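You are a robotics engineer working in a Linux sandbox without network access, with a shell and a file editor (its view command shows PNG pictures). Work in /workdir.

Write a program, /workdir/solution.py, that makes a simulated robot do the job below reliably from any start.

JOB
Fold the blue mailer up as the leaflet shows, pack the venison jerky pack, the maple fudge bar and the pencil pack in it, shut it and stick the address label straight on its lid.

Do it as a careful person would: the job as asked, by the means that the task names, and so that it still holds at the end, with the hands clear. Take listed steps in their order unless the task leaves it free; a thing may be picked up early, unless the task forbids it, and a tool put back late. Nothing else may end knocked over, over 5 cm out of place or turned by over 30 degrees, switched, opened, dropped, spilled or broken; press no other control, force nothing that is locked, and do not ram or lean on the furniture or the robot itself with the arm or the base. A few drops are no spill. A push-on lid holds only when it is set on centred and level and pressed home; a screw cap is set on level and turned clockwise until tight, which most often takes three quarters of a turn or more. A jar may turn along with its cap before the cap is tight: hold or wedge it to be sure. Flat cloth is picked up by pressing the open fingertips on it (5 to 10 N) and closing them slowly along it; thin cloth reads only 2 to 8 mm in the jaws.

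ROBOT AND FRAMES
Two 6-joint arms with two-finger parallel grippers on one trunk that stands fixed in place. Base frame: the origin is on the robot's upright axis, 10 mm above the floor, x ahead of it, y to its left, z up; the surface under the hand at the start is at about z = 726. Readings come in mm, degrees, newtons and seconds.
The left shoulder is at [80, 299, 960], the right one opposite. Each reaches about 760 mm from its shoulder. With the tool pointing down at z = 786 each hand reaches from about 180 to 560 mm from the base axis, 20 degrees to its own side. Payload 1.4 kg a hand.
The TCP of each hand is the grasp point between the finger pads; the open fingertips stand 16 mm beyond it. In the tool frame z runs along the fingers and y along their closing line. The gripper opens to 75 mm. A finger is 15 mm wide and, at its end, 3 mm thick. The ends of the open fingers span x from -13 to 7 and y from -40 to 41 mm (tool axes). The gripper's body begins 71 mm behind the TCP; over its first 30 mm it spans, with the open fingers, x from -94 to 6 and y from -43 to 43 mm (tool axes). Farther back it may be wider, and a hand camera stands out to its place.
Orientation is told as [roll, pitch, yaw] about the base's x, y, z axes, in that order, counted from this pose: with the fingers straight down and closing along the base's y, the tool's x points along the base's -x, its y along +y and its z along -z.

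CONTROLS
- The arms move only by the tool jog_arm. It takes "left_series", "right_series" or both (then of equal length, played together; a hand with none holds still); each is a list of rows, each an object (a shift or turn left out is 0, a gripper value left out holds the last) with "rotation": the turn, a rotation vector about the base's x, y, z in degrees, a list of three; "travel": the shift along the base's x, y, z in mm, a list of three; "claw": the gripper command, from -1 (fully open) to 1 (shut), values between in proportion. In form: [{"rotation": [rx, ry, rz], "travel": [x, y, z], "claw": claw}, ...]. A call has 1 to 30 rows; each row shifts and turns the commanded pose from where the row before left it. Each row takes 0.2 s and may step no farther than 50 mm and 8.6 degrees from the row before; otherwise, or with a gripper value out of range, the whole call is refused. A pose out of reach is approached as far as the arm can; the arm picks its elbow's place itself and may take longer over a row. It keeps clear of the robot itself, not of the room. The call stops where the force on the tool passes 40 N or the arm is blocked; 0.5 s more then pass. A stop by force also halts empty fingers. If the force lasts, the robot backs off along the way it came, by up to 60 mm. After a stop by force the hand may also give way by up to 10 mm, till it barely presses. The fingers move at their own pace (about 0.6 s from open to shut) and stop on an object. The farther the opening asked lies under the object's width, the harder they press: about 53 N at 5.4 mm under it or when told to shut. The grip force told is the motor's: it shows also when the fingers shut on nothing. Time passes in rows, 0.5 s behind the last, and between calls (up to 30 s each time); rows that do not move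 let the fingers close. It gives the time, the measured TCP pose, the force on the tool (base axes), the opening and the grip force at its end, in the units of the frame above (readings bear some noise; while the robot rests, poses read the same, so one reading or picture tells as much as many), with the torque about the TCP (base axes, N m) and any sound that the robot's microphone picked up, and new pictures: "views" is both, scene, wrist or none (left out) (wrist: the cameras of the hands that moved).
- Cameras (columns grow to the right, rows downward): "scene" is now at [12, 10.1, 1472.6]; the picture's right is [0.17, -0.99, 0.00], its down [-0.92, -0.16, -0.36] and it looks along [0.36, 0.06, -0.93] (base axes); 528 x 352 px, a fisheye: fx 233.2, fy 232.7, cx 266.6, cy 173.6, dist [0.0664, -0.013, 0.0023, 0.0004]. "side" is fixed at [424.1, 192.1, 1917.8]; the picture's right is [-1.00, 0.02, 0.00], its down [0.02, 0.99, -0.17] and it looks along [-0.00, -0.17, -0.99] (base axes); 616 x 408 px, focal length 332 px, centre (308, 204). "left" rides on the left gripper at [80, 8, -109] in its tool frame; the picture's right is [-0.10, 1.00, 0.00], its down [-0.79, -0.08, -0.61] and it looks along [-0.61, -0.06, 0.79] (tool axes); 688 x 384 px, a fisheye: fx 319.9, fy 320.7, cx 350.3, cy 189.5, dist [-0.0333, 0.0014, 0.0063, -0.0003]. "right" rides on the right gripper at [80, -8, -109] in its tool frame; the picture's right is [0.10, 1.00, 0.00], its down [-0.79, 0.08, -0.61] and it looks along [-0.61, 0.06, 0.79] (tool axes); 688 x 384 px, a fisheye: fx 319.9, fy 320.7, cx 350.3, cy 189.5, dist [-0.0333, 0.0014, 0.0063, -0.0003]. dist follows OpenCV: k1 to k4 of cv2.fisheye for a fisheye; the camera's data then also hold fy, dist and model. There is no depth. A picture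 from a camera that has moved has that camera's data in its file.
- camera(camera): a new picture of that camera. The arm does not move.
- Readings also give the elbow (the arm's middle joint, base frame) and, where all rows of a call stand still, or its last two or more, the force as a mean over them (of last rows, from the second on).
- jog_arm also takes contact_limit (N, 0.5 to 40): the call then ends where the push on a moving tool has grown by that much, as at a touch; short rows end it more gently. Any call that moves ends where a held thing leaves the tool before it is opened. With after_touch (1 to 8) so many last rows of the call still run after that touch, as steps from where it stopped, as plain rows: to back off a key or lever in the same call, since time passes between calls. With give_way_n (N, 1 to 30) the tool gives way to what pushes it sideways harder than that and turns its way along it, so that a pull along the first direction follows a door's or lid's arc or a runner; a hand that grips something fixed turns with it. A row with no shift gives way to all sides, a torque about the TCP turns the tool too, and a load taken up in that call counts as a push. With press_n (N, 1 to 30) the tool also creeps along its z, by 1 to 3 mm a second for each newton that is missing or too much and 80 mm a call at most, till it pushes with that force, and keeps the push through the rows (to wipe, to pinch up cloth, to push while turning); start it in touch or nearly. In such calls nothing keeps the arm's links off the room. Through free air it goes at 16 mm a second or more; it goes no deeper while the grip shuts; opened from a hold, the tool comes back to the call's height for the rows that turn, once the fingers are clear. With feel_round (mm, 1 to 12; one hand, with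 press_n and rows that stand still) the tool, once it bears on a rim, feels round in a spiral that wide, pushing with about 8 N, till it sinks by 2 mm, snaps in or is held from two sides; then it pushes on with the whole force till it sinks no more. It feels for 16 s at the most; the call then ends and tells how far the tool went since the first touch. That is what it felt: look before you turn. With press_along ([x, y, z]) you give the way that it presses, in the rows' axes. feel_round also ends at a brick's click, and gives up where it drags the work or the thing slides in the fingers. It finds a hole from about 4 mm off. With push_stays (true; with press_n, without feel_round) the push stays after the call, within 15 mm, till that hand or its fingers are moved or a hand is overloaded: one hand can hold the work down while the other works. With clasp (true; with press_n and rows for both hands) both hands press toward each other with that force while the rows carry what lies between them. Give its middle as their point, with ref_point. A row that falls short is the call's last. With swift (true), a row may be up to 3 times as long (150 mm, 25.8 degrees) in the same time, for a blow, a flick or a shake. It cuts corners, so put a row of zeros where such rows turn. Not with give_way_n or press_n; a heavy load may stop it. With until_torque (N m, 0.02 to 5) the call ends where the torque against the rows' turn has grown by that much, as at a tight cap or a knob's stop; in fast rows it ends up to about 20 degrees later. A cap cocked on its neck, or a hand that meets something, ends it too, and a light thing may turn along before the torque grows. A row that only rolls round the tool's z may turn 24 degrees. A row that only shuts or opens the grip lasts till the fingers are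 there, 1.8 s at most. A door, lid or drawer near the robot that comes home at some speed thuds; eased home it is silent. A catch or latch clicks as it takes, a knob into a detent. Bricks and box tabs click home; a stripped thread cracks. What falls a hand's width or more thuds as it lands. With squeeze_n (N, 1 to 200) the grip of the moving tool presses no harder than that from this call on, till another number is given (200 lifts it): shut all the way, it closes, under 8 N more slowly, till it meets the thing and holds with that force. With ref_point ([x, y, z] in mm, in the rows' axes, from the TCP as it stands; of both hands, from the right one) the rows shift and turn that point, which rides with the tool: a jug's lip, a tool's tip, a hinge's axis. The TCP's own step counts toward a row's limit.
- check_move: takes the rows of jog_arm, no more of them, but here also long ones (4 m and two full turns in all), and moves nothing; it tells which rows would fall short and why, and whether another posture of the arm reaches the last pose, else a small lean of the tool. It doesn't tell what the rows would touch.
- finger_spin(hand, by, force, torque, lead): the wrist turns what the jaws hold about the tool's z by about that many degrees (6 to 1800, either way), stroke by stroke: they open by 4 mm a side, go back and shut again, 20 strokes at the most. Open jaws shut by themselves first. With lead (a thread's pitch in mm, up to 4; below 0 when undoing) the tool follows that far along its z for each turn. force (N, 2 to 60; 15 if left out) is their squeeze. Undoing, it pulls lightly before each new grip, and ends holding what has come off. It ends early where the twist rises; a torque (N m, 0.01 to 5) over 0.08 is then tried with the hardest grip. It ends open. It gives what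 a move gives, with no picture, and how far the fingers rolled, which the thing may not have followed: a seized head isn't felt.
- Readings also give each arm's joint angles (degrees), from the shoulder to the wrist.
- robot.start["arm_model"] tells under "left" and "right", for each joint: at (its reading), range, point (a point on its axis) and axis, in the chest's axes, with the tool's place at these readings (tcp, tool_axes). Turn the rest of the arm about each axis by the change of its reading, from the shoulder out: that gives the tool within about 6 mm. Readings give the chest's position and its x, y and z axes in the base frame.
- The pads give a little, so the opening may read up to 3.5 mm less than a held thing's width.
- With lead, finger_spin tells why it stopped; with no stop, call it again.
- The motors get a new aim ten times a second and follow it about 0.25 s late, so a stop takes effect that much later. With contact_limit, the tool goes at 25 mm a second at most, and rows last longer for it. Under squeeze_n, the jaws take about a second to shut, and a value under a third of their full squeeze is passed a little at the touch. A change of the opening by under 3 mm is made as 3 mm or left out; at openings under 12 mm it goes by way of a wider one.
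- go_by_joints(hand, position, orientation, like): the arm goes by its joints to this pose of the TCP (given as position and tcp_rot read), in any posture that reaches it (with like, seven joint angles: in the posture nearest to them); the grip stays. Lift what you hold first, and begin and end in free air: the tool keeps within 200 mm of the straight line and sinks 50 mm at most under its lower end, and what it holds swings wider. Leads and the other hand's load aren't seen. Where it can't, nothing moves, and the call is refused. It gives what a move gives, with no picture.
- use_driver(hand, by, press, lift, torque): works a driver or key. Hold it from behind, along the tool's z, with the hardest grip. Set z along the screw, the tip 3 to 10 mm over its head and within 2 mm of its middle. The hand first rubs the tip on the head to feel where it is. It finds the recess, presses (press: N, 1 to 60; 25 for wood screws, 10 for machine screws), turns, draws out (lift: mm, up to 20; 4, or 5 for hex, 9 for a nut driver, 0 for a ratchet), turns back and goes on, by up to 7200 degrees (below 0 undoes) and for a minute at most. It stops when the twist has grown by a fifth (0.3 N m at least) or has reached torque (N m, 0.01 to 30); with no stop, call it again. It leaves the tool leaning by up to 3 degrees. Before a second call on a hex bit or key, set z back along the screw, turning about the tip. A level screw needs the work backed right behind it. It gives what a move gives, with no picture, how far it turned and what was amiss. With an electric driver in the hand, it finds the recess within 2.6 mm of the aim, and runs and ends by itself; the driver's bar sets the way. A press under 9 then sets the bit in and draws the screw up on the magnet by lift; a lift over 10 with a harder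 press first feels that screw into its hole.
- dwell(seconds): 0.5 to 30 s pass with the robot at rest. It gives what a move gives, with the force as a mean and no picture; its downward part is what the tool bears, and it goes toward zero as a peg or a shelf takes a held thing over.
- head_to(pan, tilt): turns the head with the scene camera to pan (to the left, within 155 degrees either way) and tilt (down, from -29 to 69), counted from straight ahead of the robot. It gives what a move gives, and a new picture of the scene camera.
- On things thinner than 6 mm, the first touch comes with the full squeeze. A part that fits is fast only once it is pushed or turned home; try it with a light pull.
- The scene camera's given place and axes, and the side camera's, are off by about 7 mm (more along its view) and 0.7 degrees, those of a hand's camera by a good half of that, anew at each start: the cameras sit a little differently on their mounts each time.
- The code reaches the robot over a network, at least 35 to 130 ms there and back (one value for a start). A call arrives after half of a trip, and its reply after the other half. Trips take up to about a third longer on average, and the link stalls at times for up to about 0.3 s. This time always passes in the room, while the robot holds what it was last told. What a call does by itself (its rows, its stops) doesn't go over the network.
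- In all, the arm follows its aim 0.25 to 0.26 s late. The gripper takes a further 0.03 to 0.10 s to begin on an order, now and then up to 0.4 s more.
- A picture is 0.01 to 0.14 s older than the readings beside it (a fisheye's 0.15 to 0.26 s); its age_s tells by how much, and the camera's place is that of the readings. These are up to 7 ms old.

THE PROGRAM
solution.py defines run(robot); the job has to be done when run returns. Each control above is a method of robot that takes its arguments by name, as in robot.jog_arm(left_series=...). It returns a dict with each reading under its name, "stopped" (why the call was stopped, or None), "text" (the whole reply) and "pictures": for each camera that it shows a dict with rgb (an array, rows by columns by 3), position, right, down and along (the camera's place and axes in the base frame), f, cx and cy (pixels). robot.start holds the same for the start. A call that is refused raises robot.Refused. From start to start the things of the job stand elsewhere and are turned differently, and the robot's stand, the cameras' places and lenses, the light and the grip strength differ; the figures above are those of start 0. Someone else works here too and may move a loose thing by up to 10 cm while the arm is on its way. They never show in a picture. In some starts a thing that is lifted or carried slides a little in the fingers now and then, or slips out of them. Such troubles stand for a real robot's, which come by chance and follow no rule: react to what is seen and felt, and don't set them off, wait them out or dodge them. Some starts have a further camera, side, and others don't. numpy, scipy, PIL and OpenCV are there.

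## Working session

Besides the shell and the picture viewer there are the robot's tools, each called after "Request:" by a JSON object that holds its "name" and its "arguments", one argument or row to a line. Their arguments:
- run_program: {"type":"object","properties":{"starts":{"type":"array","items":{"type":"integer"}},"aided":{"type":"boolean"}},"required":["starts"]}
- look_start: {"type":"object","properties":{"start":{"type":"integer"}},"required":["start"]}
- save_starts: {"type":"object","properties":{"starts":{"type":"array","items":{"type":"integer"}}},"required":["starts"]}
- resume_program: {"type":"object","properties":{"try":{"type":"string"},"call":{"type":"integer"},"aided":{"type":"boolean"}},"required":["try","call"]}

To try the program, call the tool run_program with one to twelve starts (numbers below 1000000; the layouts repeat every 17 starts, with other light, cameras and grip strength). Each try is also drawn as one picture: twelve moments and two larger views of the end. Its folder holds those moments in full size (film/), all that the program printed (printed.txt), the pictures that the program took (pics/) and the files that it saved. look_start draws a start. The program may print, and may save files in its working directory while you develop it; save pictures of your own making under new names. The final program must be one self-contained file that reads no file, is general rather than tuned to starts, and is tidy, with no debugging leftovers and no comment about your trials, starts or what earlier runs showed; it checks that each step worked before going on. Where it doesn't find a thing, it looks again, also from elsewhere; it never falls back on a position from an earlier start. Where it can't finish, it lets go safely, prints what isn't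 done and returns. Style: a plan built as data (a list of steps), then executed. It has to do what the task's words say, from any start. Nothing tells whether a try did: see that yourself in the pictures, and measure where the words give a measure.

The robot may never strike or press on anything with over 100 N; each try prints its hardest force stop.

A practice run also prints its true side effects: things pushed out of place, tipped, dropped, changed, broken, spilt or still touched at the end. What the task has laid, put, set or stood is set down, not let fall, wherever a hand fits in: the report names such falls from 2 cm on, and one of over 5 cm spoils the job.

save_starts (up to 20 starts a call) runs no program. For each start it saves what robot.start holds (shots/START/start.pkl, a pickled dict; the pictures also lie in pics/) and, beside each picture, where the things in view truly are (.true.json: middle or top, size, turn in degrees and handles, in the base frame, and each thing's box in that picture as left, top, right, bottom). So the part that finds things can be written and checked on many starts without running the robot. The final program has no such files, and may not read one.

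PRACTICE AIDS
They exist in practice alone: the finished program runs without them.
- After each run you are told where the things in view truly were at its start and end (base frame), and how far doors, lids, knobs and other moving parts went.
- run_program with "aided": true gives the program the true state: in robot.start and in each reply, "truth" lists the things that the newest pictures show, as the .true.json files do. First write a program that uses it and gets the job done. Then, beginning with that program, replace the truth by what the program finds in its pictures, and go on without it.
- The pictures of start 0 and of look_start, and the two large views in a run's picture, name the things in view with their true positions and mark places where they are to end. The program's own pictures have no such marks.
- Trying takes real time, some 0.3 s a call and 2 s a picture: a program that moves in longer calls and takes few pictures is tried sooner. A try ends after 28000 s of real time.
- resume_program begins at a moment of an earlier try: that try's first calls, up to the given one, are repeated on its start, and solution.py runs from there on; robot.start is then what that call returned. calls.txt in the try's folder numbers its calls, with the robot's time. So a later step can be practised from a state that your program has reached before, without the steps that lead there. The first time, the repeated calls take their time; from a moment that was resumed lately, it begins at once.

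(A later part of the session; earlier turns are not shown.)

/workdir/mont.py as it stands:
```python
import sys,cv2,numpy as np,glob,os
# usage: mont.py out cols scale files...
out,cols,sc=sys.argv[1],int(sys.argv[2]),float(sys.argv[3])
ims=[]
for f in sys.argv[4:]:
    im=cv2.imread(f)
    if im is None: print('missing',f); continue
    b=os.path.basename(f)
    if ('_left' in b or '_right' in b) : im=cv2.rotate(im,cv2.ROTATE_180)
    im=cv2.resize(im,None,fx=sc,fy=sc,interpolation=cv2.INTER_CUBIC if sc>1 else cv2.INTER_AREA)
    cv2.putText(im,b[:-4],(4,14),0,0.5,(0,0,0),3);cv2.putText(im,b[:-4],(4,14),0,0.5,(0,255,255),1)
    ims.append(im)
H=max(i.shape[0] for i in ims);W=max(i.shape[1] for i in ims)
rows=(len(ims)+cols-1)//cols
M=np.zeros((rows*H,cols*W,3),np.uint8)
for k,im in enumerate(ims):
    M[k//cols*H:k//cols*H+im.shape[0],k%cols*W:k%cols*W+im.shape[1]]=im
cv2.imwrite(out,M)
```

View /workdir/v/a.png

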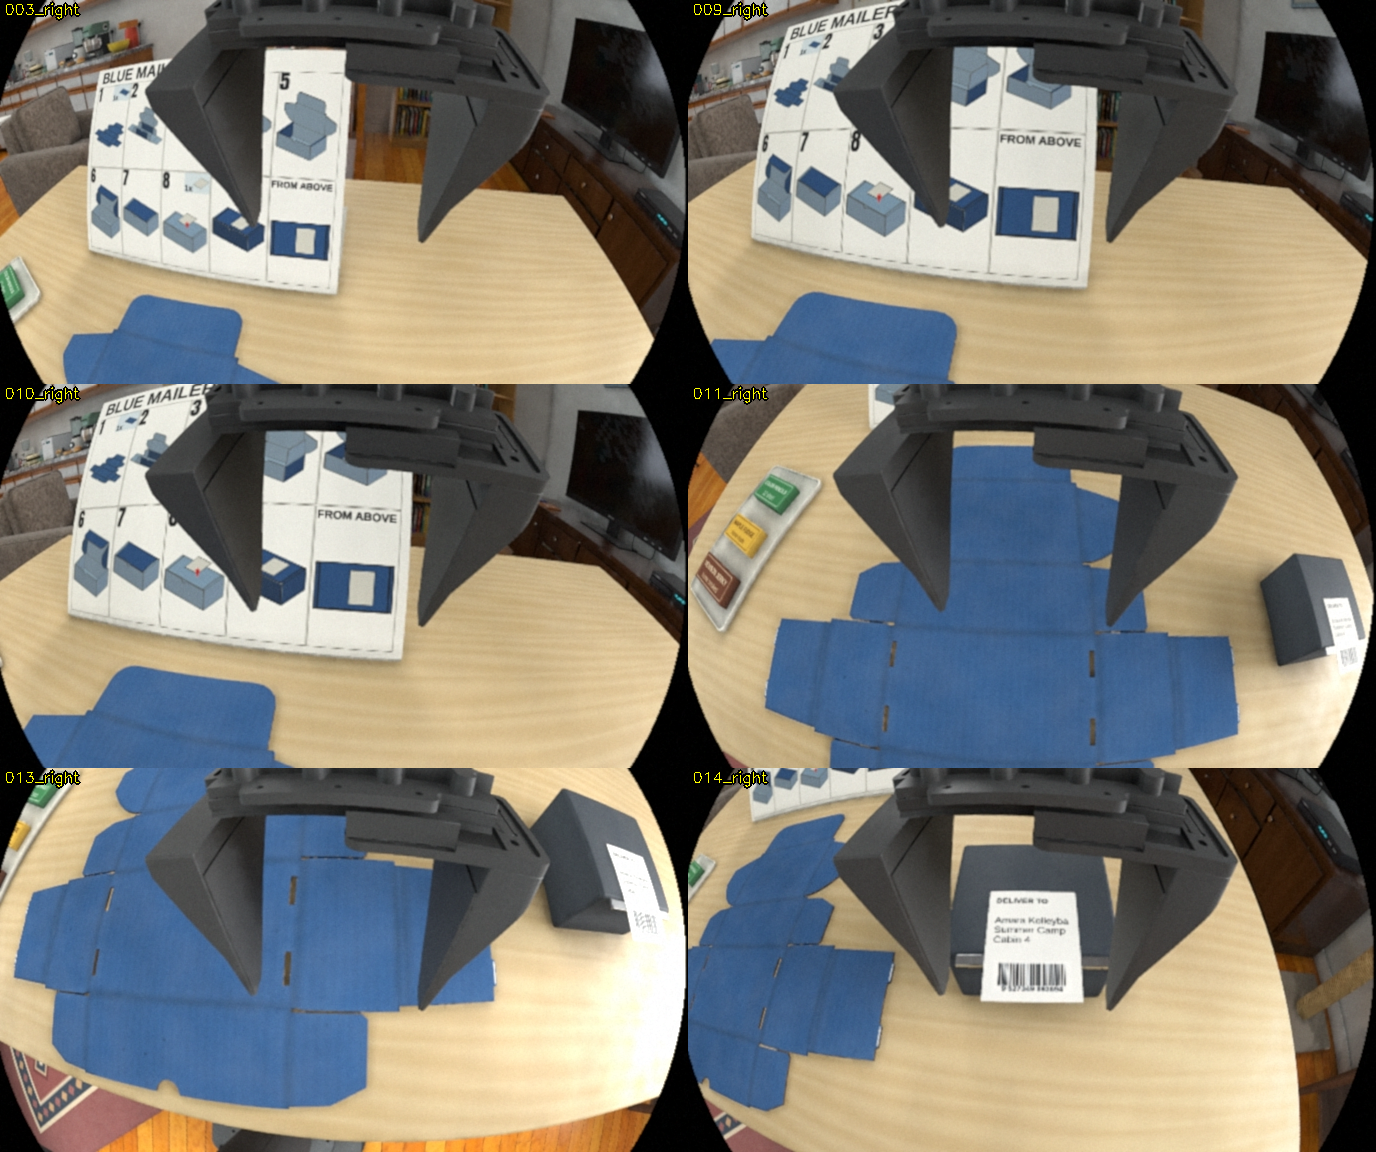

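```bash
cd /workdir; cat > kin.py <<'E'
import numpy as np, pickle
from scipy.spatial.transform import Rotation as Rot
R0=np.diag([-1.,1,-1])
def rpy2R(rpy): return Rot.from_euler('xyz',rpy,degrees=True).as_matrix()@R0
def R2rpy(R): return Rot.from_matrix(R@R0).as_euler('xyz',degrees=True)
def rod(a,t):
    K=np.array([[0,-a[2],a[1]],[a[2],0,-a[0]],[-a[1],a[0],0]])
    return np.eye(3)+np.sin(t)*K+(1-np.cos(t))*K@K
class Arm:
    J=[0,1,3,4,5,6]
    def __init__(s,m,chest):
        s.at=np.array(m['at'])[s.J]; s.rng=np.array(m['range'])[s.J]; s.pt=np.array(m['point'])[s.J]+chest
        s.ax=np.array(m['axis'])[s.J]; s.ax/=np.linalg.norm(s.ax,axis=1)[:,None]
        s.tcp=np.array(m['tcp'])+chest; s.R=Rot.from_matrix(np.array(m['tool_axes']).T).as_matrix()
    def fk(s,q,full=False):
        R=np.eye(3); t=np.zeros(3); P=[];A=[]
        for i in range(6):
            P.append(R@s.pt[i]+t);A.append(R@s.ax[i])
            Ri=rod(s.ax[i],np.radians(q[i]-s.at[i]))
            t=t+R@(s.pt[i]-Ri@s.pt[i]); R=R@Ri
        if full: return R@s.tcp+t,R@s.R,np.array(P),np.array(A)
        return R@s.tcp+t,R@s.R
    def ik(s,p,R,q0=None,it=60):
        q=np.array(q0 if q0 is not None else [0,35,95,45,90,0],float)
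        for k in range(it):
            pp,RR,P,A=s.fk(q,True)
            e=np.r_[p-pp,200*Rot.from_matrix(R@RR.T).as_rotvec()]
            if np.abs(e).max()<0.05: break
            Jm=np.vstack([np.cross(A,pp-P).T,200*A.T])
            dq=np.degrees(np.linalg.solve(Jm.T@Jm+25*np.eye(6),Jm.T@e))
            q=q+dq*min(1,25/np.abs(dq).max())
        m=np.minimum(q-s.rng[:,0],s.rng[:,1]-q).min()
        if np.abs(e).max()>0.5: m=-99
        return q,m
def load(i=0):
    d=pickle.load(open(f'/workdir/shots/{i}/start.pkl','rb'))
    return {h:Arm(d['arm_model'][h],np.array(d['chest position'])) for h in ('left','right')}
E
python3 - <<'E'
from kin import *
np.set_printoptions(precision=1,suppress=True,linewidth=200)
A=load(11)
p,R=A['right'].fk([25.6, 43.5, 91.4, 68.1, 79.4, 24.0]);print(p,R2rpy(R))
p,R,P,Ax=A['right'].fk([0,0,90,0,90,0],True);print(p,R2rpy(R),R);print(P,Ax)
p,R,P,Ax=A['left'].fk([0,0,90,0,90,0],True);print(p,R2rpy(R),R);print(P,Ax)
for pos,r in [([640,-100,980],[0,-40,0]),([640,0,980],[0,-45,0]),([640,100,980],[0,-50,10]),([640,100,880],[0,-50,10]),([640,0,880],[0,-50,0])]:
    print(pos,A['right'].ik(np.array(pos),rpy2R(r)))
E
```

```text
[ 300.1 -131.6  821.1] [-0.3 25.2 -0.6]
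[ 565.5 -300.  1239.8] [-111.  -90.  111.] [[ 0. -0.  1.]
 [-0.  1.  0.]
 [-1. -0.  0.]]
[[  60.2 -300.   918.9]
 [  80.2 -300.   959.8]
 [  80.2 -300.  1223.8]
 [ 325.2 -300.  1283.8]
 [ 399.2 -299.9 1323.3]
 [ 434.5 -300.  1283.8]] [[ 0.  0.  1.]
 [-0.  1.  0.]
 [-0.  1.  0.]
 [-0.  1.  0.]
 [ 0.  0. -1.]
 [ 1.  0. -0.]]
[ 565.6  300.  1239.8] [ 49.7 -90.  -49.7] [[-0. -0.  1.]
 [ 0.  1.  0.]
 [-1.  0. -0.]]
[[  60.2  300.   918.9]
 [  80.2  300.   959.8]
 [  80.2  300.  1223.8]
 [ 325.2  299.9 1283.8]
 [ 399.2  300.  1323.4]
 [ 434.5  300.  1283.9]] [[ 0.  0. -1.]
 [-0.  1.  0.]
 [-0.  1.  0.]
 [-0.  1. -0.]
 [ 0.  0.  1.]
 [-1. -0.  0.]]
[640, -100, 980] (array([ 21.5,  73.1,  -5. ,  73.3, 103.6,  16.7]), -99)
[640, 0, 980] (array([ 31.3,  71. ,   3.8,  63.9, 111.5,  23.1]), -99)
[640, 100, 980] (array([ 38.4,  70.4,  10.6,  50.8, 111.2,  18.7]), -99)
[640, 100, 880] (array([ 38.4,  78.2,  14.7,  38.9, 111.1,  18.7]), -99)
[640, 0, 880] (array([ 32. ,  66.4,  35.8,  32.5, 113.9,  21.9]), np.float64(33.76743264963245))
```

```bash
cd /workdir; cat > solution.py <<'E'
import numpy as np, json
from scipy.spatial.transform import Rotation as Rot
def run(robot):
    st={'r':robot.start}
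    def mv(h,p,rpy,claw=None,views=None):
        r=st['r']
        p0=np.array(r[h+'_position']); R0=Rot.from_euler('xyz',r[h+'_tcp_rot'],degrees=True)
        d=np.array(p)-p0; rv=(Rot.from_euler('xyz',rpy,degrees=True)*R0.inv()).as_rotvec(degrees=True)
        n=int(max(np.linalg.norm(d)/35,np.linalg.norm(rv)/7))+1
        rows=[{'travel':list(d/n),'rotation':list(rv/n)} for _ in range(n)]
        if claw is not None: rows[0]['claw']=claw
        rows+= [{}]
        kw={h+'_series':rows}
        if views: kw['views']=views
        st['r']=robot.jog_arm(**kw)
        print('GOAL',p,rpy,st['r'][h+'_position'],st['r']['stopped'])
    mv('right',[520,-100,980],[0,-50,0],views='wrist')
    mv('right',[580,-100,1020],[0,-60,0],views='wrist')
    mv('right',[580,0,1020],[0,-60,0],views='wrist')
    mv('right',[580,100,1020],[0,-65,5],views='wrist')
    mv('right',[620,100,900],[0,-65,5],views='wrist')
    mv('right',[640,-100,900],[0,-65,0],views='wrist')
    mv('right',[450,-100,950],[0,0,0])
    mv('right',[480,0,830],[0,20,0],views='wrist')
    mv('right',[380,0,830],[0,25,0],views='wrist')
    mv('right',[300,-100,770],[0,0,0],views='wrist')
    mv('right',[230,-60,760],[0,0,0],views='wrist')
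    mv('right',[355,-270,760],[0,0,70],views='wrist')
E
```

```text
(no output)
```

Request:
{"name": "run_program", "arguments": {
  "starts": [11],
  "aided": true
}}

```text
start 11: the program ran to its end; ended at 21 s after 12 calls; force stops 0; side effects: none; picture: runs/003_start11/film.png
truly, at the start (base frame, mm): blue mailer middle [352.0, -4.0, 727.0], turned -89.0 degrees; venison jerky pack middle [437.0, 415.0, 738.0], turned -109.0 degrees; blue mailer inside top [356.0, -4.0, 729.0], turned -89.0 degrees; maple fudge bar middle [512.0, 386.0, 738.0], turned -111.0 degrees; pencil pack middle [586.0, 357.0, 738.0], turned -113.0 degrees; address label middle [381.0, -385.0, 801.0], turned -88.0 degrees; blue mailer front wall middle [256.0, -6.0, 727.0], turned to 0.0 degrees (shut 90.0, open 0.0); blue mailer right front ear middle [260.0, -127.0, 727.0], turned to -0.0 degrees (shut 90.0, open 0.0); blue mailer left front ear middle [255.0, 116.0, 727.0], turned to -0.0 degrees (shut 90.0, open 0.0); blue mailer right outer wall middle [354.0, -139.0, 727.0], turned to -0.0 degrees (shut 90.0, open 0.0); blue mailer left outer wall middle [349.0, 131.0, 727.0], turned to -0.0 degrees (shut 90.0, open 0.0); blue mailer right wall top middle [355.0, -179.0, 727.0], turned to 0.0 degrees (shut 90.0, open 0.0); blue mailer back wall middle [447.0, -2.0, 727.0], turned to -0.0 degrees (shut 90.0, open 0.0); blue mailer right back ear middle [448.0, -123.0, 727.0], turned to 0.0 degrees (shut 90.0, open 0.0); blue mailer left wall top middle [348.0, 171.0, 727.0], turned to 0.0 degrees (shut 90.0, open 0.0); blue mailer right inner wall middle [356.0, -218.0, 727.0], turned to 0.0 degrees (shut 90.0, open 0.0)
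truly, at the end (base frame, mm): blue mailer middle [352.0, -4.0, 727.0], turned -89.0 degrees; venison jerky pack middle [437.0, 415.0, 738.0], turned -109.0 degrees; blue mailer inside top [356.0, -4.0, 729.0], turned -89.0 degrees; maple fudge bar middle [512.0, 386.0, 738.0], turned -111.0 degrees; pencil pack middle [586.0, 357.0, 738.0], turned -113.0 degrees; address label middle [381.0, -385.0, 801.0], turned -88.0 degrees; blue mailer right inner wall middle [356.0, -218.0, 727.0], turned to 0.0 degrees (shut 90.0, open 0.0); blue mailer right wall top middle [355.0, -179.0, 727.0], turned to 0.0 degrees (shut 90.0, open 0.0); label feeder middle [422.0, -384.0, 763.0], turned -88.0 degrees; blue mailer right outer wall middle [354.0, -139.0, 727.0], turned to -0.0 degrees (shut 90.0, open 0.0); blue mailer right front ear middle [260.0, -127.0, 727.0], turned to -0.0 degrees (shut 90.0, open 0.0); blue mailer right back ear middle [448.0, -123.0, 727.0], turned to 0.0 degrees (shut 90.0, open 0.0); blue mailer right lid wing middle [543.0, -115.0, 727.0], turned to 0.0 degrees (shut 90.0, open 0.0); blue mailer front wall middle [256.0, -6.0, 727.0], turned to 0.0 degrees (shut 90.0, open 0.0); blue mailer back wall middle [447.0, -2.0, 727.0], turned to -0.0 degrees (shut 90.0, open 0.0); blue mailer lid middle [541.0, 0.0, 727.0], turned to -0.0 degrees (shut 90.0, open 0.0)
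truly, parts that move: blue mailer front wall turns from 90 (shut) to 0 (open) degrees: 0 at the start, 0 to 0 on the way, 0 at the end; blue mailer right front ear turns from 90 (shut) to 0 (open) degrees: -0 at the start, -0 to -0 on the way, -0 at the end; blue mailer left front ear turns from 90 (shut) to 0 (open) degrees: -0 at the start, -0 to -0 on the way, -0 at the end; blue mailer right outer wall turns from 90 (shut) to 0 (open) degrees: -0 at the start, -0 to -0 on the way, -0 at the end; blue mailer left outer wall turns from 90 (shut) to 0 (open) degrees: -0 at the start, -0 to -0 on the way, -0 at the end; blue mailer right wall top turns from 90 (shut) to 0 (open) degrees: 0 at the start, 0 to 0 on the way, 0 at the end; blue mailer back wall turns from 90 (shut) to 0 (open) degrees: -0 at the start, -0 to -0 on the way, -0 at the end; blue mailer right back ear turns from 90 (shut) to 0 (open) degrees: 0 at the start, 0 to 0 on the way, 0 at the end
GOAL [520, -100, 980] [0, -50, 0] [517.9, -98.4, 982.3] None
GOAL [580, -100, 1020] [0, -60, 0] [579.1, -101.8, 1018.5] None
GOAL [580, 0, 1020] [0, -60, 0] [582.7, 0.5, 1020.1] None
GOAL [580, 100, 1020] [0, -65, 5] [580.1, 101.4, 1020.6] None
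GOAL [620, 100, 900] [0, -65, 5] [620.0, 97.4, 899.8] None
GOAL [640, -100, 900] [0, -65, 0] [639.2, -97.9, 895.7] None
GOAL [450, -100, 950] [0, 0, 0] [458.8, -102.1, 949.8] None
GOAL [480, 0, 830] [0, 20, 0] [458.4, -99.8, 945.7] None
GOAL [380, 0, 830] [0, 25, 0] [446.7, -86.2, 929.5] None
GOAL [300, -100, 770] [0, 0, 0] [301.0, -102.0, 769.2] None
GOAL [230, -60, 760] [0, 0, 0] [227.0, -59.0, 758.5] None
GOAL [355, -270, 760] [0, 0, 70] [355.6, -268.6, 759.5] None
```

```bash
cd /workdir; P=runs/003_start11/pics; ls $P/*right.png; python3 mont.py v/a.png 2 1.2 $(ls $P/*right.png | sed -n 2,7p);  python3 mont.py v/b.png 2 1.2 $(ls $P/*right.png | tail -4)
```

```text
runs/003_start11/pics/000_right.png
runs/003_start11/pics/001_right.png
runs/003_start11/pics/002_right.png
runs/003_start11/pics/003_right.png
runs/003_start11/pics/005_right.png
runs/003_start11/pics/006_right.png
runs/003_start11/pics/007_right.png
runs/003_start11/pics/010_right.png
runs/003_start11/pics/011_right.png
runs/003_start11/pics/012_right.png
runs/003_start11/pics/013_right.png
runs/003_start11/pics/015_right.png
```

View /workdir/v/a.png

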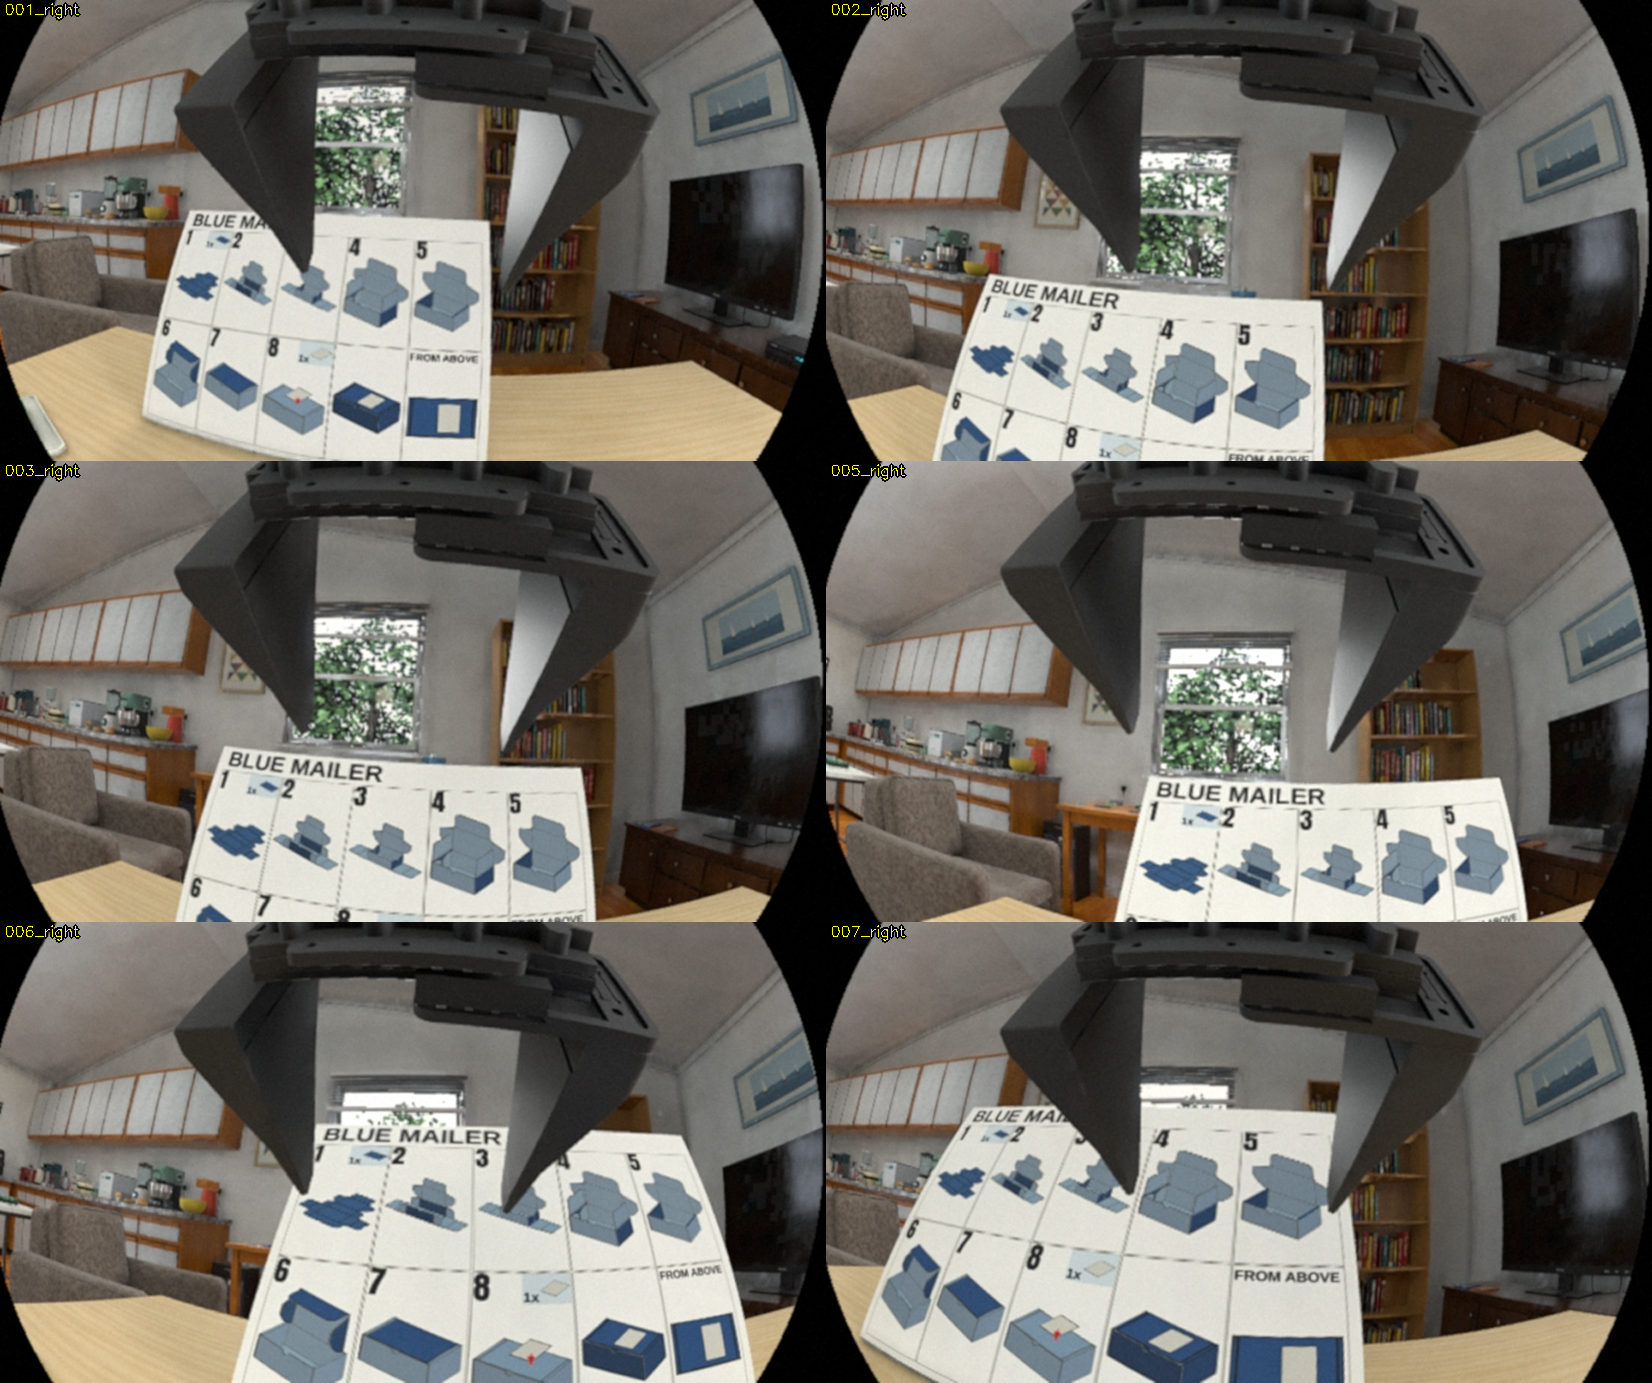

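View /workdir/v/b.png

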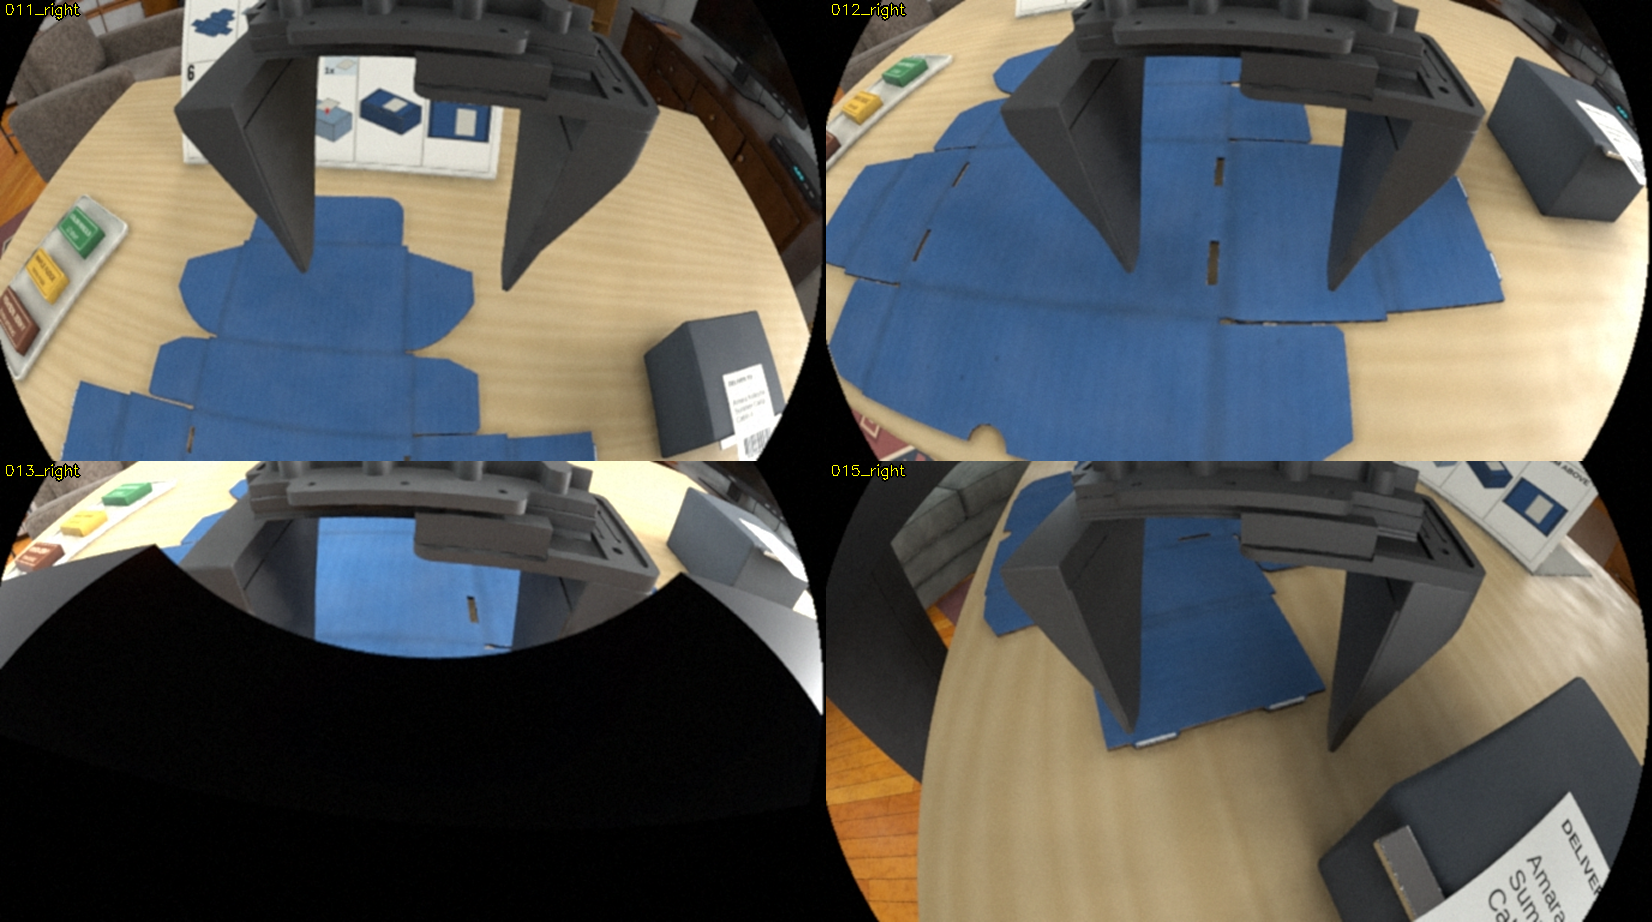

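```bash
cd /workdir; python3 - <<'E'
import cv2,numpy as np
P='runs/003_start11/pics/'
a=cv2.rotate(cv2.imread(P+'006_right.png'),1)[170:384,240:640]
b=cv2.rotate(cv2.imread(P+'003_right.png'),1)[240:384,150:550]
c=cv2.rotate(cv2.imread('runs/002_start11/pics/010_right.png'),1)[120:270,50:450]
cv2.imwrite('v/a.png',cv2.resize(np.vstack([a,b,c]),None,fx=3.3,fy=3.3,interpolation=cv2.INTER_CUBIC))
E
```

```text
(no output)
```

View /workdir/v/a.png

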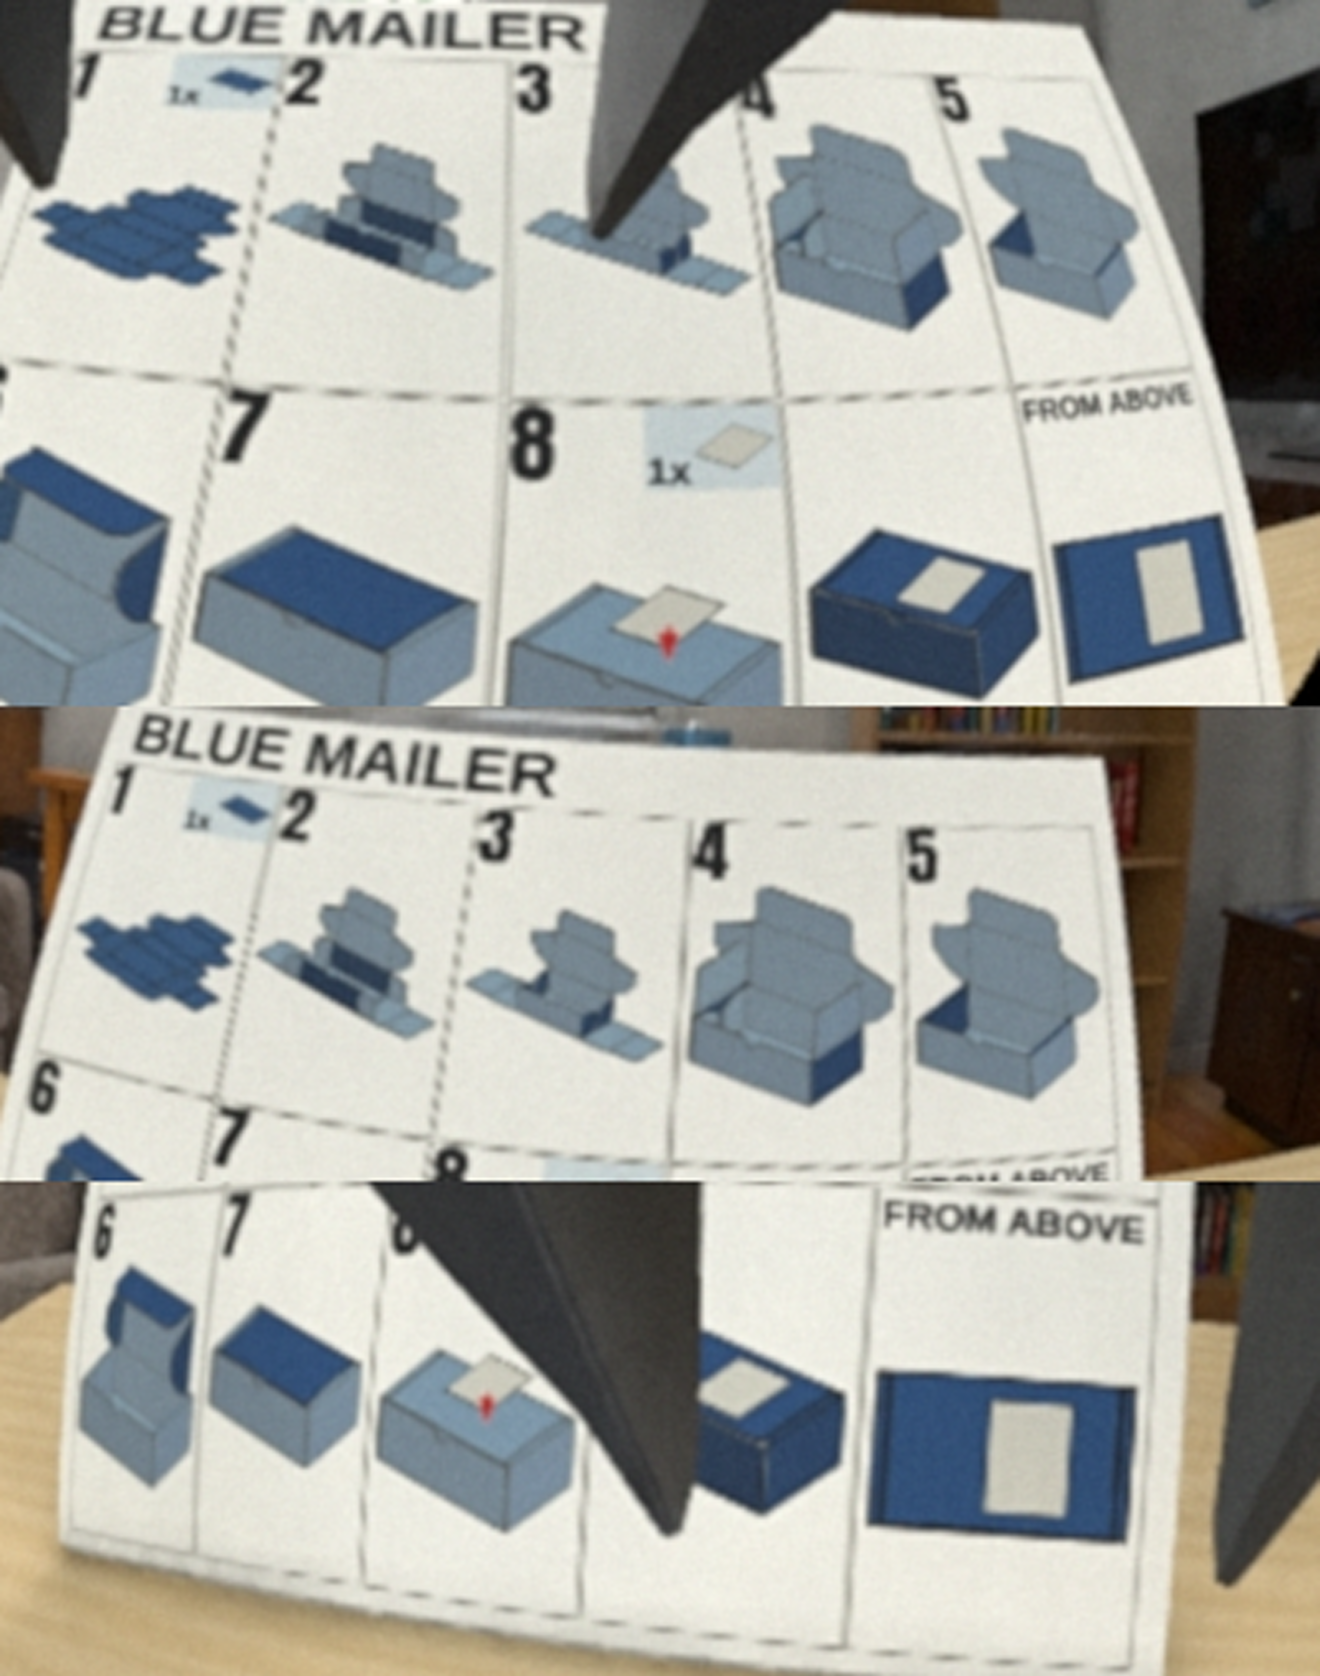

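```bash
cd /workdir; python3 -c "import mujoco" 2>&1 | tail -1; python3 -c "import matplotlib" 2>&1 | tail -1; which gcc cc g++ clang; python3 -c "import cv2,scipy,numpy;print(cv2.__version__,scipy.__version__,numpy.__version__)"
mkdir -p exp; cat > exp/lib0.py <<'E'
import numpy as np, json, pickle
from scipy.spatial.transform import Rotation as Rot
np.set_printoptions(precision=1,suppress=True,linewidth=200)
R0=np.diag([-1.,1,-1])
def rpy2R(rpy): return Rot.from_euler('xyz',rpy,degrees=True).as_matrix()@R0
def R2rpy(R): return Rot.from_matrix(R@R0).as_euler('xyz',degrees=True)
LOG=[]
def log(*a):
    with open('log.txt','a') as f: print(*a,file=f)
class Dev:
    def __init__(s,robot):
        s.robot=robot; s.r=robot.start; s.n=0; s.T={}; s.k=0
        s.cmd={}
        for h in ('left','right'): s.sync(h)
        s.truth()
    def pos(s,h): return np.array(s.r[h+'_position'])
    def rot(s,h): return rpy2R(s.r[h+'_tcp_rot'])
    def sync(s,h): s.cmd[h]=(s.pos(h),s.rot(h))
    def truth(s):
        out=[]
        for t in s.r.get('truth') or []:
            s.T[t['name']]=t
            if 'now' in t and abs(t['now'])>0.5: out.append('%s=%.0f'%(''.join(w[0] for w in t['name'].split()[2:]),t['now']))
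            if t['name']=='blue mailer': out.insert(0,'M%s y%s t%s'%(t['centre'],t['yaw'],t['tilt']))
        return ' '.join(out)
    def rows(s,h,wps,v=30,w=6):
        p0,Ra=s.cmd[h]; rows=[]
        for wp in wps:
            p=p0 if wp[0] is None else np.array(wp[0],float)
            R=Ra if len(wp)<2 or wp[1] is None else (rpy2R(wp[1]) if np.ndim(wp[1])==1 else wp[1])
            d=p-p0; rv=Rot.from_matrix(R@Ra.T).as_rotvec(degrees=True)
            n=int(max(np.linalg.norm(d)/v,np.linalg.norm(rv)/w)-1e-6)+1
            rr=[{'travel':(d/n).tolist(),'rotation':(rv/n).tolist()} for _ in range(n)]
            if len(wp)>2: rr[0]['claw']=wp[2]
            rows+=rr; p0,Ra=p,R
        s.cmd[h]=(p0,Ra)
        return rows
    def go(s,left=None,right=None,v=30,w=6,tag='',views=None,**kw):
        R={h:s.rows(h,x,v,w) for h,x in (('left',left),('right',right)) if x}
        n=max(map(len,R.values()))
        for h in R: R[h]+=[{}]*(n-len(R[h]))
        for i in range(0,n,30):
            k=dict(kw)
            if views and i+30>=n: k['views']=views
            s.r=s.robot.jog_arm(**{h+'_series':R[h][i:i+30] for h in R},**k); s.n+=1
            if s.r['stopped']: break
        s.report(tag,R)
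        return s.r
    def report(s,tag,hands):
        for h in hands:
            log(s.n,'t%.1f'%s.r['t'],tag,h[0],'cmd',s.cmd[h][0],'err',s.pos(h)-s.cmd[h][0],'rerr',Rot.from_matrix(s.rot(h)@s.cmd[h][1].T).as_rotvec(degrees=True),'F',s.r[h+'_ft_force'],'g',s.r[h+'_grip_width'])
        ex=[l for l in s.r['text'].split('\n') if not l.startswith(('t:','left_','right_','chest','head pan')) and 'allow a turn' not in l]
        if ex: log('    !!',ex)
        t=s.truth()
        if t: log('    ',t)
        if s.r.get('pictures'):
            s.k+=1
            pickle.dump({k:v for k,v in s.r.items()},open('s%03d_%s.pkl'%(s.k,tag),'wb'))
    def cam(s,c,tag=''):
        r=s.robot.camera(camera=c); s.n+=1
        s.r={**s.r,**r}; s.report(tag,[]); return r
E
cat > exp/e1.py <<'E'
def run(robot):
    d=Dev(robot)
    d.go(left=[([350,230,950],[0,0,0])],right=[([350,-200,950],[0,0,0])],tag='a')
    # gripper shape pictures
    d.go(left=[([350,120,900],[0,0,-90])],right=[([350,-60,880],[0,0,0])],tag='g1',views='wrist')
    d.go(left=[([380,120,900],Rot.from_euler('z',-90,degrees=True).as_matrix()@rpy2R([0,-55,0]))],right=[([350,-60,800],[0,0,0])],tag='g2',views='wrist')
    d.go(left=[([380,120,980],None)],right=[([350,-30,780],[0,0,90])],tag='g3',views='wrist')
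    d.go(left=[([380,120,980],None)],right=[([350,-30,780],[0,0,90],1),(None,),(None,),(None,)],tag='g4',views='wrist')
    d.go(left=[([380,120,980],None)],right=[([350,0,780],[0,0,0],1)],tag='g5',views='wrist')
    d.go(left=[([350,150,900],[0,0,0],1)],right=[([355,-272,790],[0,0,0],1)],tag='b')
    d.go(left=[([352,40,770],[0,0,0],1)],tag='c',views='wrist')
    d.go(left=[([352,40,730],)],v=4,contact_limit=4,tag='touch')
    d.go(left=[(None,)]*3,tag='still')
    d.sync('left'); p=d.pos('left')
    for dz in (-3,-6,-10,-10,-6,-3,0,3,6,10,0):
        d.go(left=[(p+[0,0,dz],),(None,),(None,),(None,)],tag='dz%d'%dz)
    d.go(left=[(None,)]*5,press_n=10,push_stays=True,tag='press',views='both')
    Rr=Rot.from_euler('x',20,degrees=True).as_matrix()@rpy2R([0,0,0])
    d.go(right=[([355,-272,760],Rr)],tag='pre',views='wrist')
    d.go(right=[([355,-272,725],)],v=4,contact_limit=4,tag='touch',views='wrist')
    d.sync('right'); p=d.pos('right')
    for dy in (8,14,18,22,26):
        d.go(right=[(p+[0,dy,-1],),(None,),(None,)],v=3,tag='dy%d'%dy,views='wrist')
    d.report('l',['left'])
    for dz in (5,10,20):
        d.go(right=[(p+[0,26+dz/4,dz],),(None,),(None,)],v=3,tag='up%d'%dz,views='wrist')
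    d.go(right=[(p+[0,50,30],),(None,),(None,)],v=3,tag='in',views='both')
    d.go(right=[(p+[0,90,40],),(None,),(None,)],v=5,tag='in',views='both')
    d.go(right=[(p+[0,150,40],),(None,),(None,)],v=5,tag='in',views='both')
    d.go(right=[(p+[0,0,40],),(None,),(None,)],v=10,tag='out',views='both')
E
cat > mk.sh <<'E'
#!/bin/bash
cat "$@" > /workdir/solution.py; python3 -m py_compile /workdir/solution.py
E
chmod +x mk.sh; ./mk.sh exp/lib0.py exp/e1.py
```

```text
ModuleNotFoundError: No module named 'matplotlib'
4.12.0 1.16.1 2.3.5which: no gcc in (/usr/local/sbin:/usr/local/bin:/usr/sbin:/usr/bin:/sbin:/bin)
which: no cc in (/usr/local/sbin:/usr/local/bin:/usr/sbin:/usr/bin:/sbin:/bin)
which: no g++ in (/usr/local/sbin:/usr/local/bin:/usr/sbin:/usr/bin:/sbin:/bin)
which: no clang in (/usr/local/sbin:/usr/local/bin:/usr/sbin:/usr/bin:/sbin:/bin)
```

Request:
{"name": "run_program", "arguments": {
  "starts": [11],
  "aided": true
}}

```text
start 11: the program ran to its end; ended at 72 s after 36 calls; force stops 0; side effects: camp box is still touched; picture: runs/004_start11/film.png
truly, at the start (base frame, mm): blue mailer middle [352.0, -4.0, 727.0], turned -89.0 degrees; venison jerky pack middle [437.0, 415.0, 738.0], turned -109.0 degrees; blue mailer inside top [356.0, -4.0, 729.0], turned -89.0 degrees; maple fudge bar middle [512.0, 386.0, 738.0], turned -111.0 degrees; pencil pack middle [586.0, 357.0, 738.0], turned -113.0 degrees; address label middle [381.0, -385.0, 801.0], turned -88.0 degrees; blue mailer front wall middle [256.0, -6.0, 727.0], turned to 0.0 degrees (shut 90.0, open 0.0); blue mailer right front ear middle [260.0, -127.0, 727.0], turned to -0.0 degrees (shut 90.0, open 0.0); blue mailer left front ear middle [255.0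, 116.0, 727.0], turned to -0.0 degrees (shut 90.0, open 0.0); blue mailer right outer wall middle [354.0, -139.0, 727.0], turned to -0.0 degrees (shut 90.0, open 0.0); blue mailer left outer wall middle [349.0, 131.0, 727.0], turned to -0.0 degrees (shut 90.0, open 0.0); blue mailer right wall top middle [355.0, -179.0, 727.0], turned to 0.0 degrees (shut 90.0, open 0.0); blue mailer back wall middle [447.0, -2.0, 727.0], turned to -0.0 degrees (shut 90.0, open 0.0); blue mailer right back ear middle [448.0, -123.0, 727.0], turned to 0.0 degrees (shut 90.0, open 0.0); blue mailer left wall top middle [348.0, 171.0, 727.0], turned to 0.0 degrees (shut 90.0, open 0.0); blue mailer right inner wall middle [356.0, -218.0, 727.0], turned to 0.0 degrees (shut 90.0, open 0.0)
truly, at the end (base frame, mm): blue mailer middle [352.0, -4.0, 727.0], turned -89.0 degrees; venison jerky pack middle [437.0, 415.0, 738.0], turned -109.0 degrees; blue mailer inside top [356.0, -4.0, 729.0], turned -89.0 degrees; maple fudge bar middle [512.0, 386.0, 738.0], turned -111.0 degrees; pencil pack middle [586.0, 357.0, 738.0], turned -113.0 degrees; address label middle [381.0, -385.0, 801.0], turned -88.0 degrees; blue mailer right inner wall middle [356.0, -218.0, 727.0], turned to 0.0 degrees (shut 90.0, open 0.0); blue mailer left outer wall middle [349.0, 131.0, 727.0], turned to 0.0 degrees (shut 90.0, open 0.0); blue mailer back wall middle [447.0, -2.0, 727.0], turned to 0.0 degrees (shut 90.0, open 0.0); blue mailer front wall middle [256.0, -6.0, 727.0], turned to 0.0 degrees (shut 90.0, open 0.0); blue mailer right wall top middle [355.0, -179.0, 727.0], turned to -0.0 degrees (shut 90.0, open 0.0); blue mailer left back ear middle [443.0, 119.0, 727.0], turned to 0.0 degrees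 (shut 90.0, open 0.0); blue mailer left front ear middle [255.0, 116.0, 727.0], turned to 0.0 degrees (shut 90.0, open 0.0); blue mailer left wall top middle [348.0, 171.0, 727.0], turned to -0.0 degrees (shut 90.0, open 0.0); label feeder middle [422.0, -384.0, 763.0], turned -88.0 degrees; blue mailer right outer wall middle [354.0, -139.0, 727.0], turned to -0.0 degrees (shut 90.0, open 0.0)
truly, parts that move: blue mailer front wall turns from 90 (shut) to 0 (open) degrees: 0 at the start, 0 to 0 on the way, 0 at the end; blue mailer right front ear turns from 90 (shut) to 0 (open) degrees: -0 at the start, -0 to -0 on the way, -0 at the end; blue mailer left front ear turns from 90 (shut) to 0 (open) degrees: -0 at the start, -0 to -0 on the way, 0 at the end; blue mailer right outer wall turns from 90 (shut) to 0 (open) degrees: -0 at the start, -0 to -0 on the way, -0 at the end; blue mailer left outer wall turns from 90 (shut) to 0 (open) degrees: -0 at the start, -0 to -0 on the way, 0 at the end; blue mailer right wall top turns from 90 (shut) to 0 (open) degrees: 0 at the start, 0 to 0 on the way, -0 at the end; blue mailer back wall turns from 90 (shut) to 0 (open) degrees: -0 at the start, -0 to -0 on the way, 0 at the end; blue mailer right back ear turns from 90 (shut) to 0 (open) degrees: 0 at the start, 0 to 0 on the way, -0 at the end
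```

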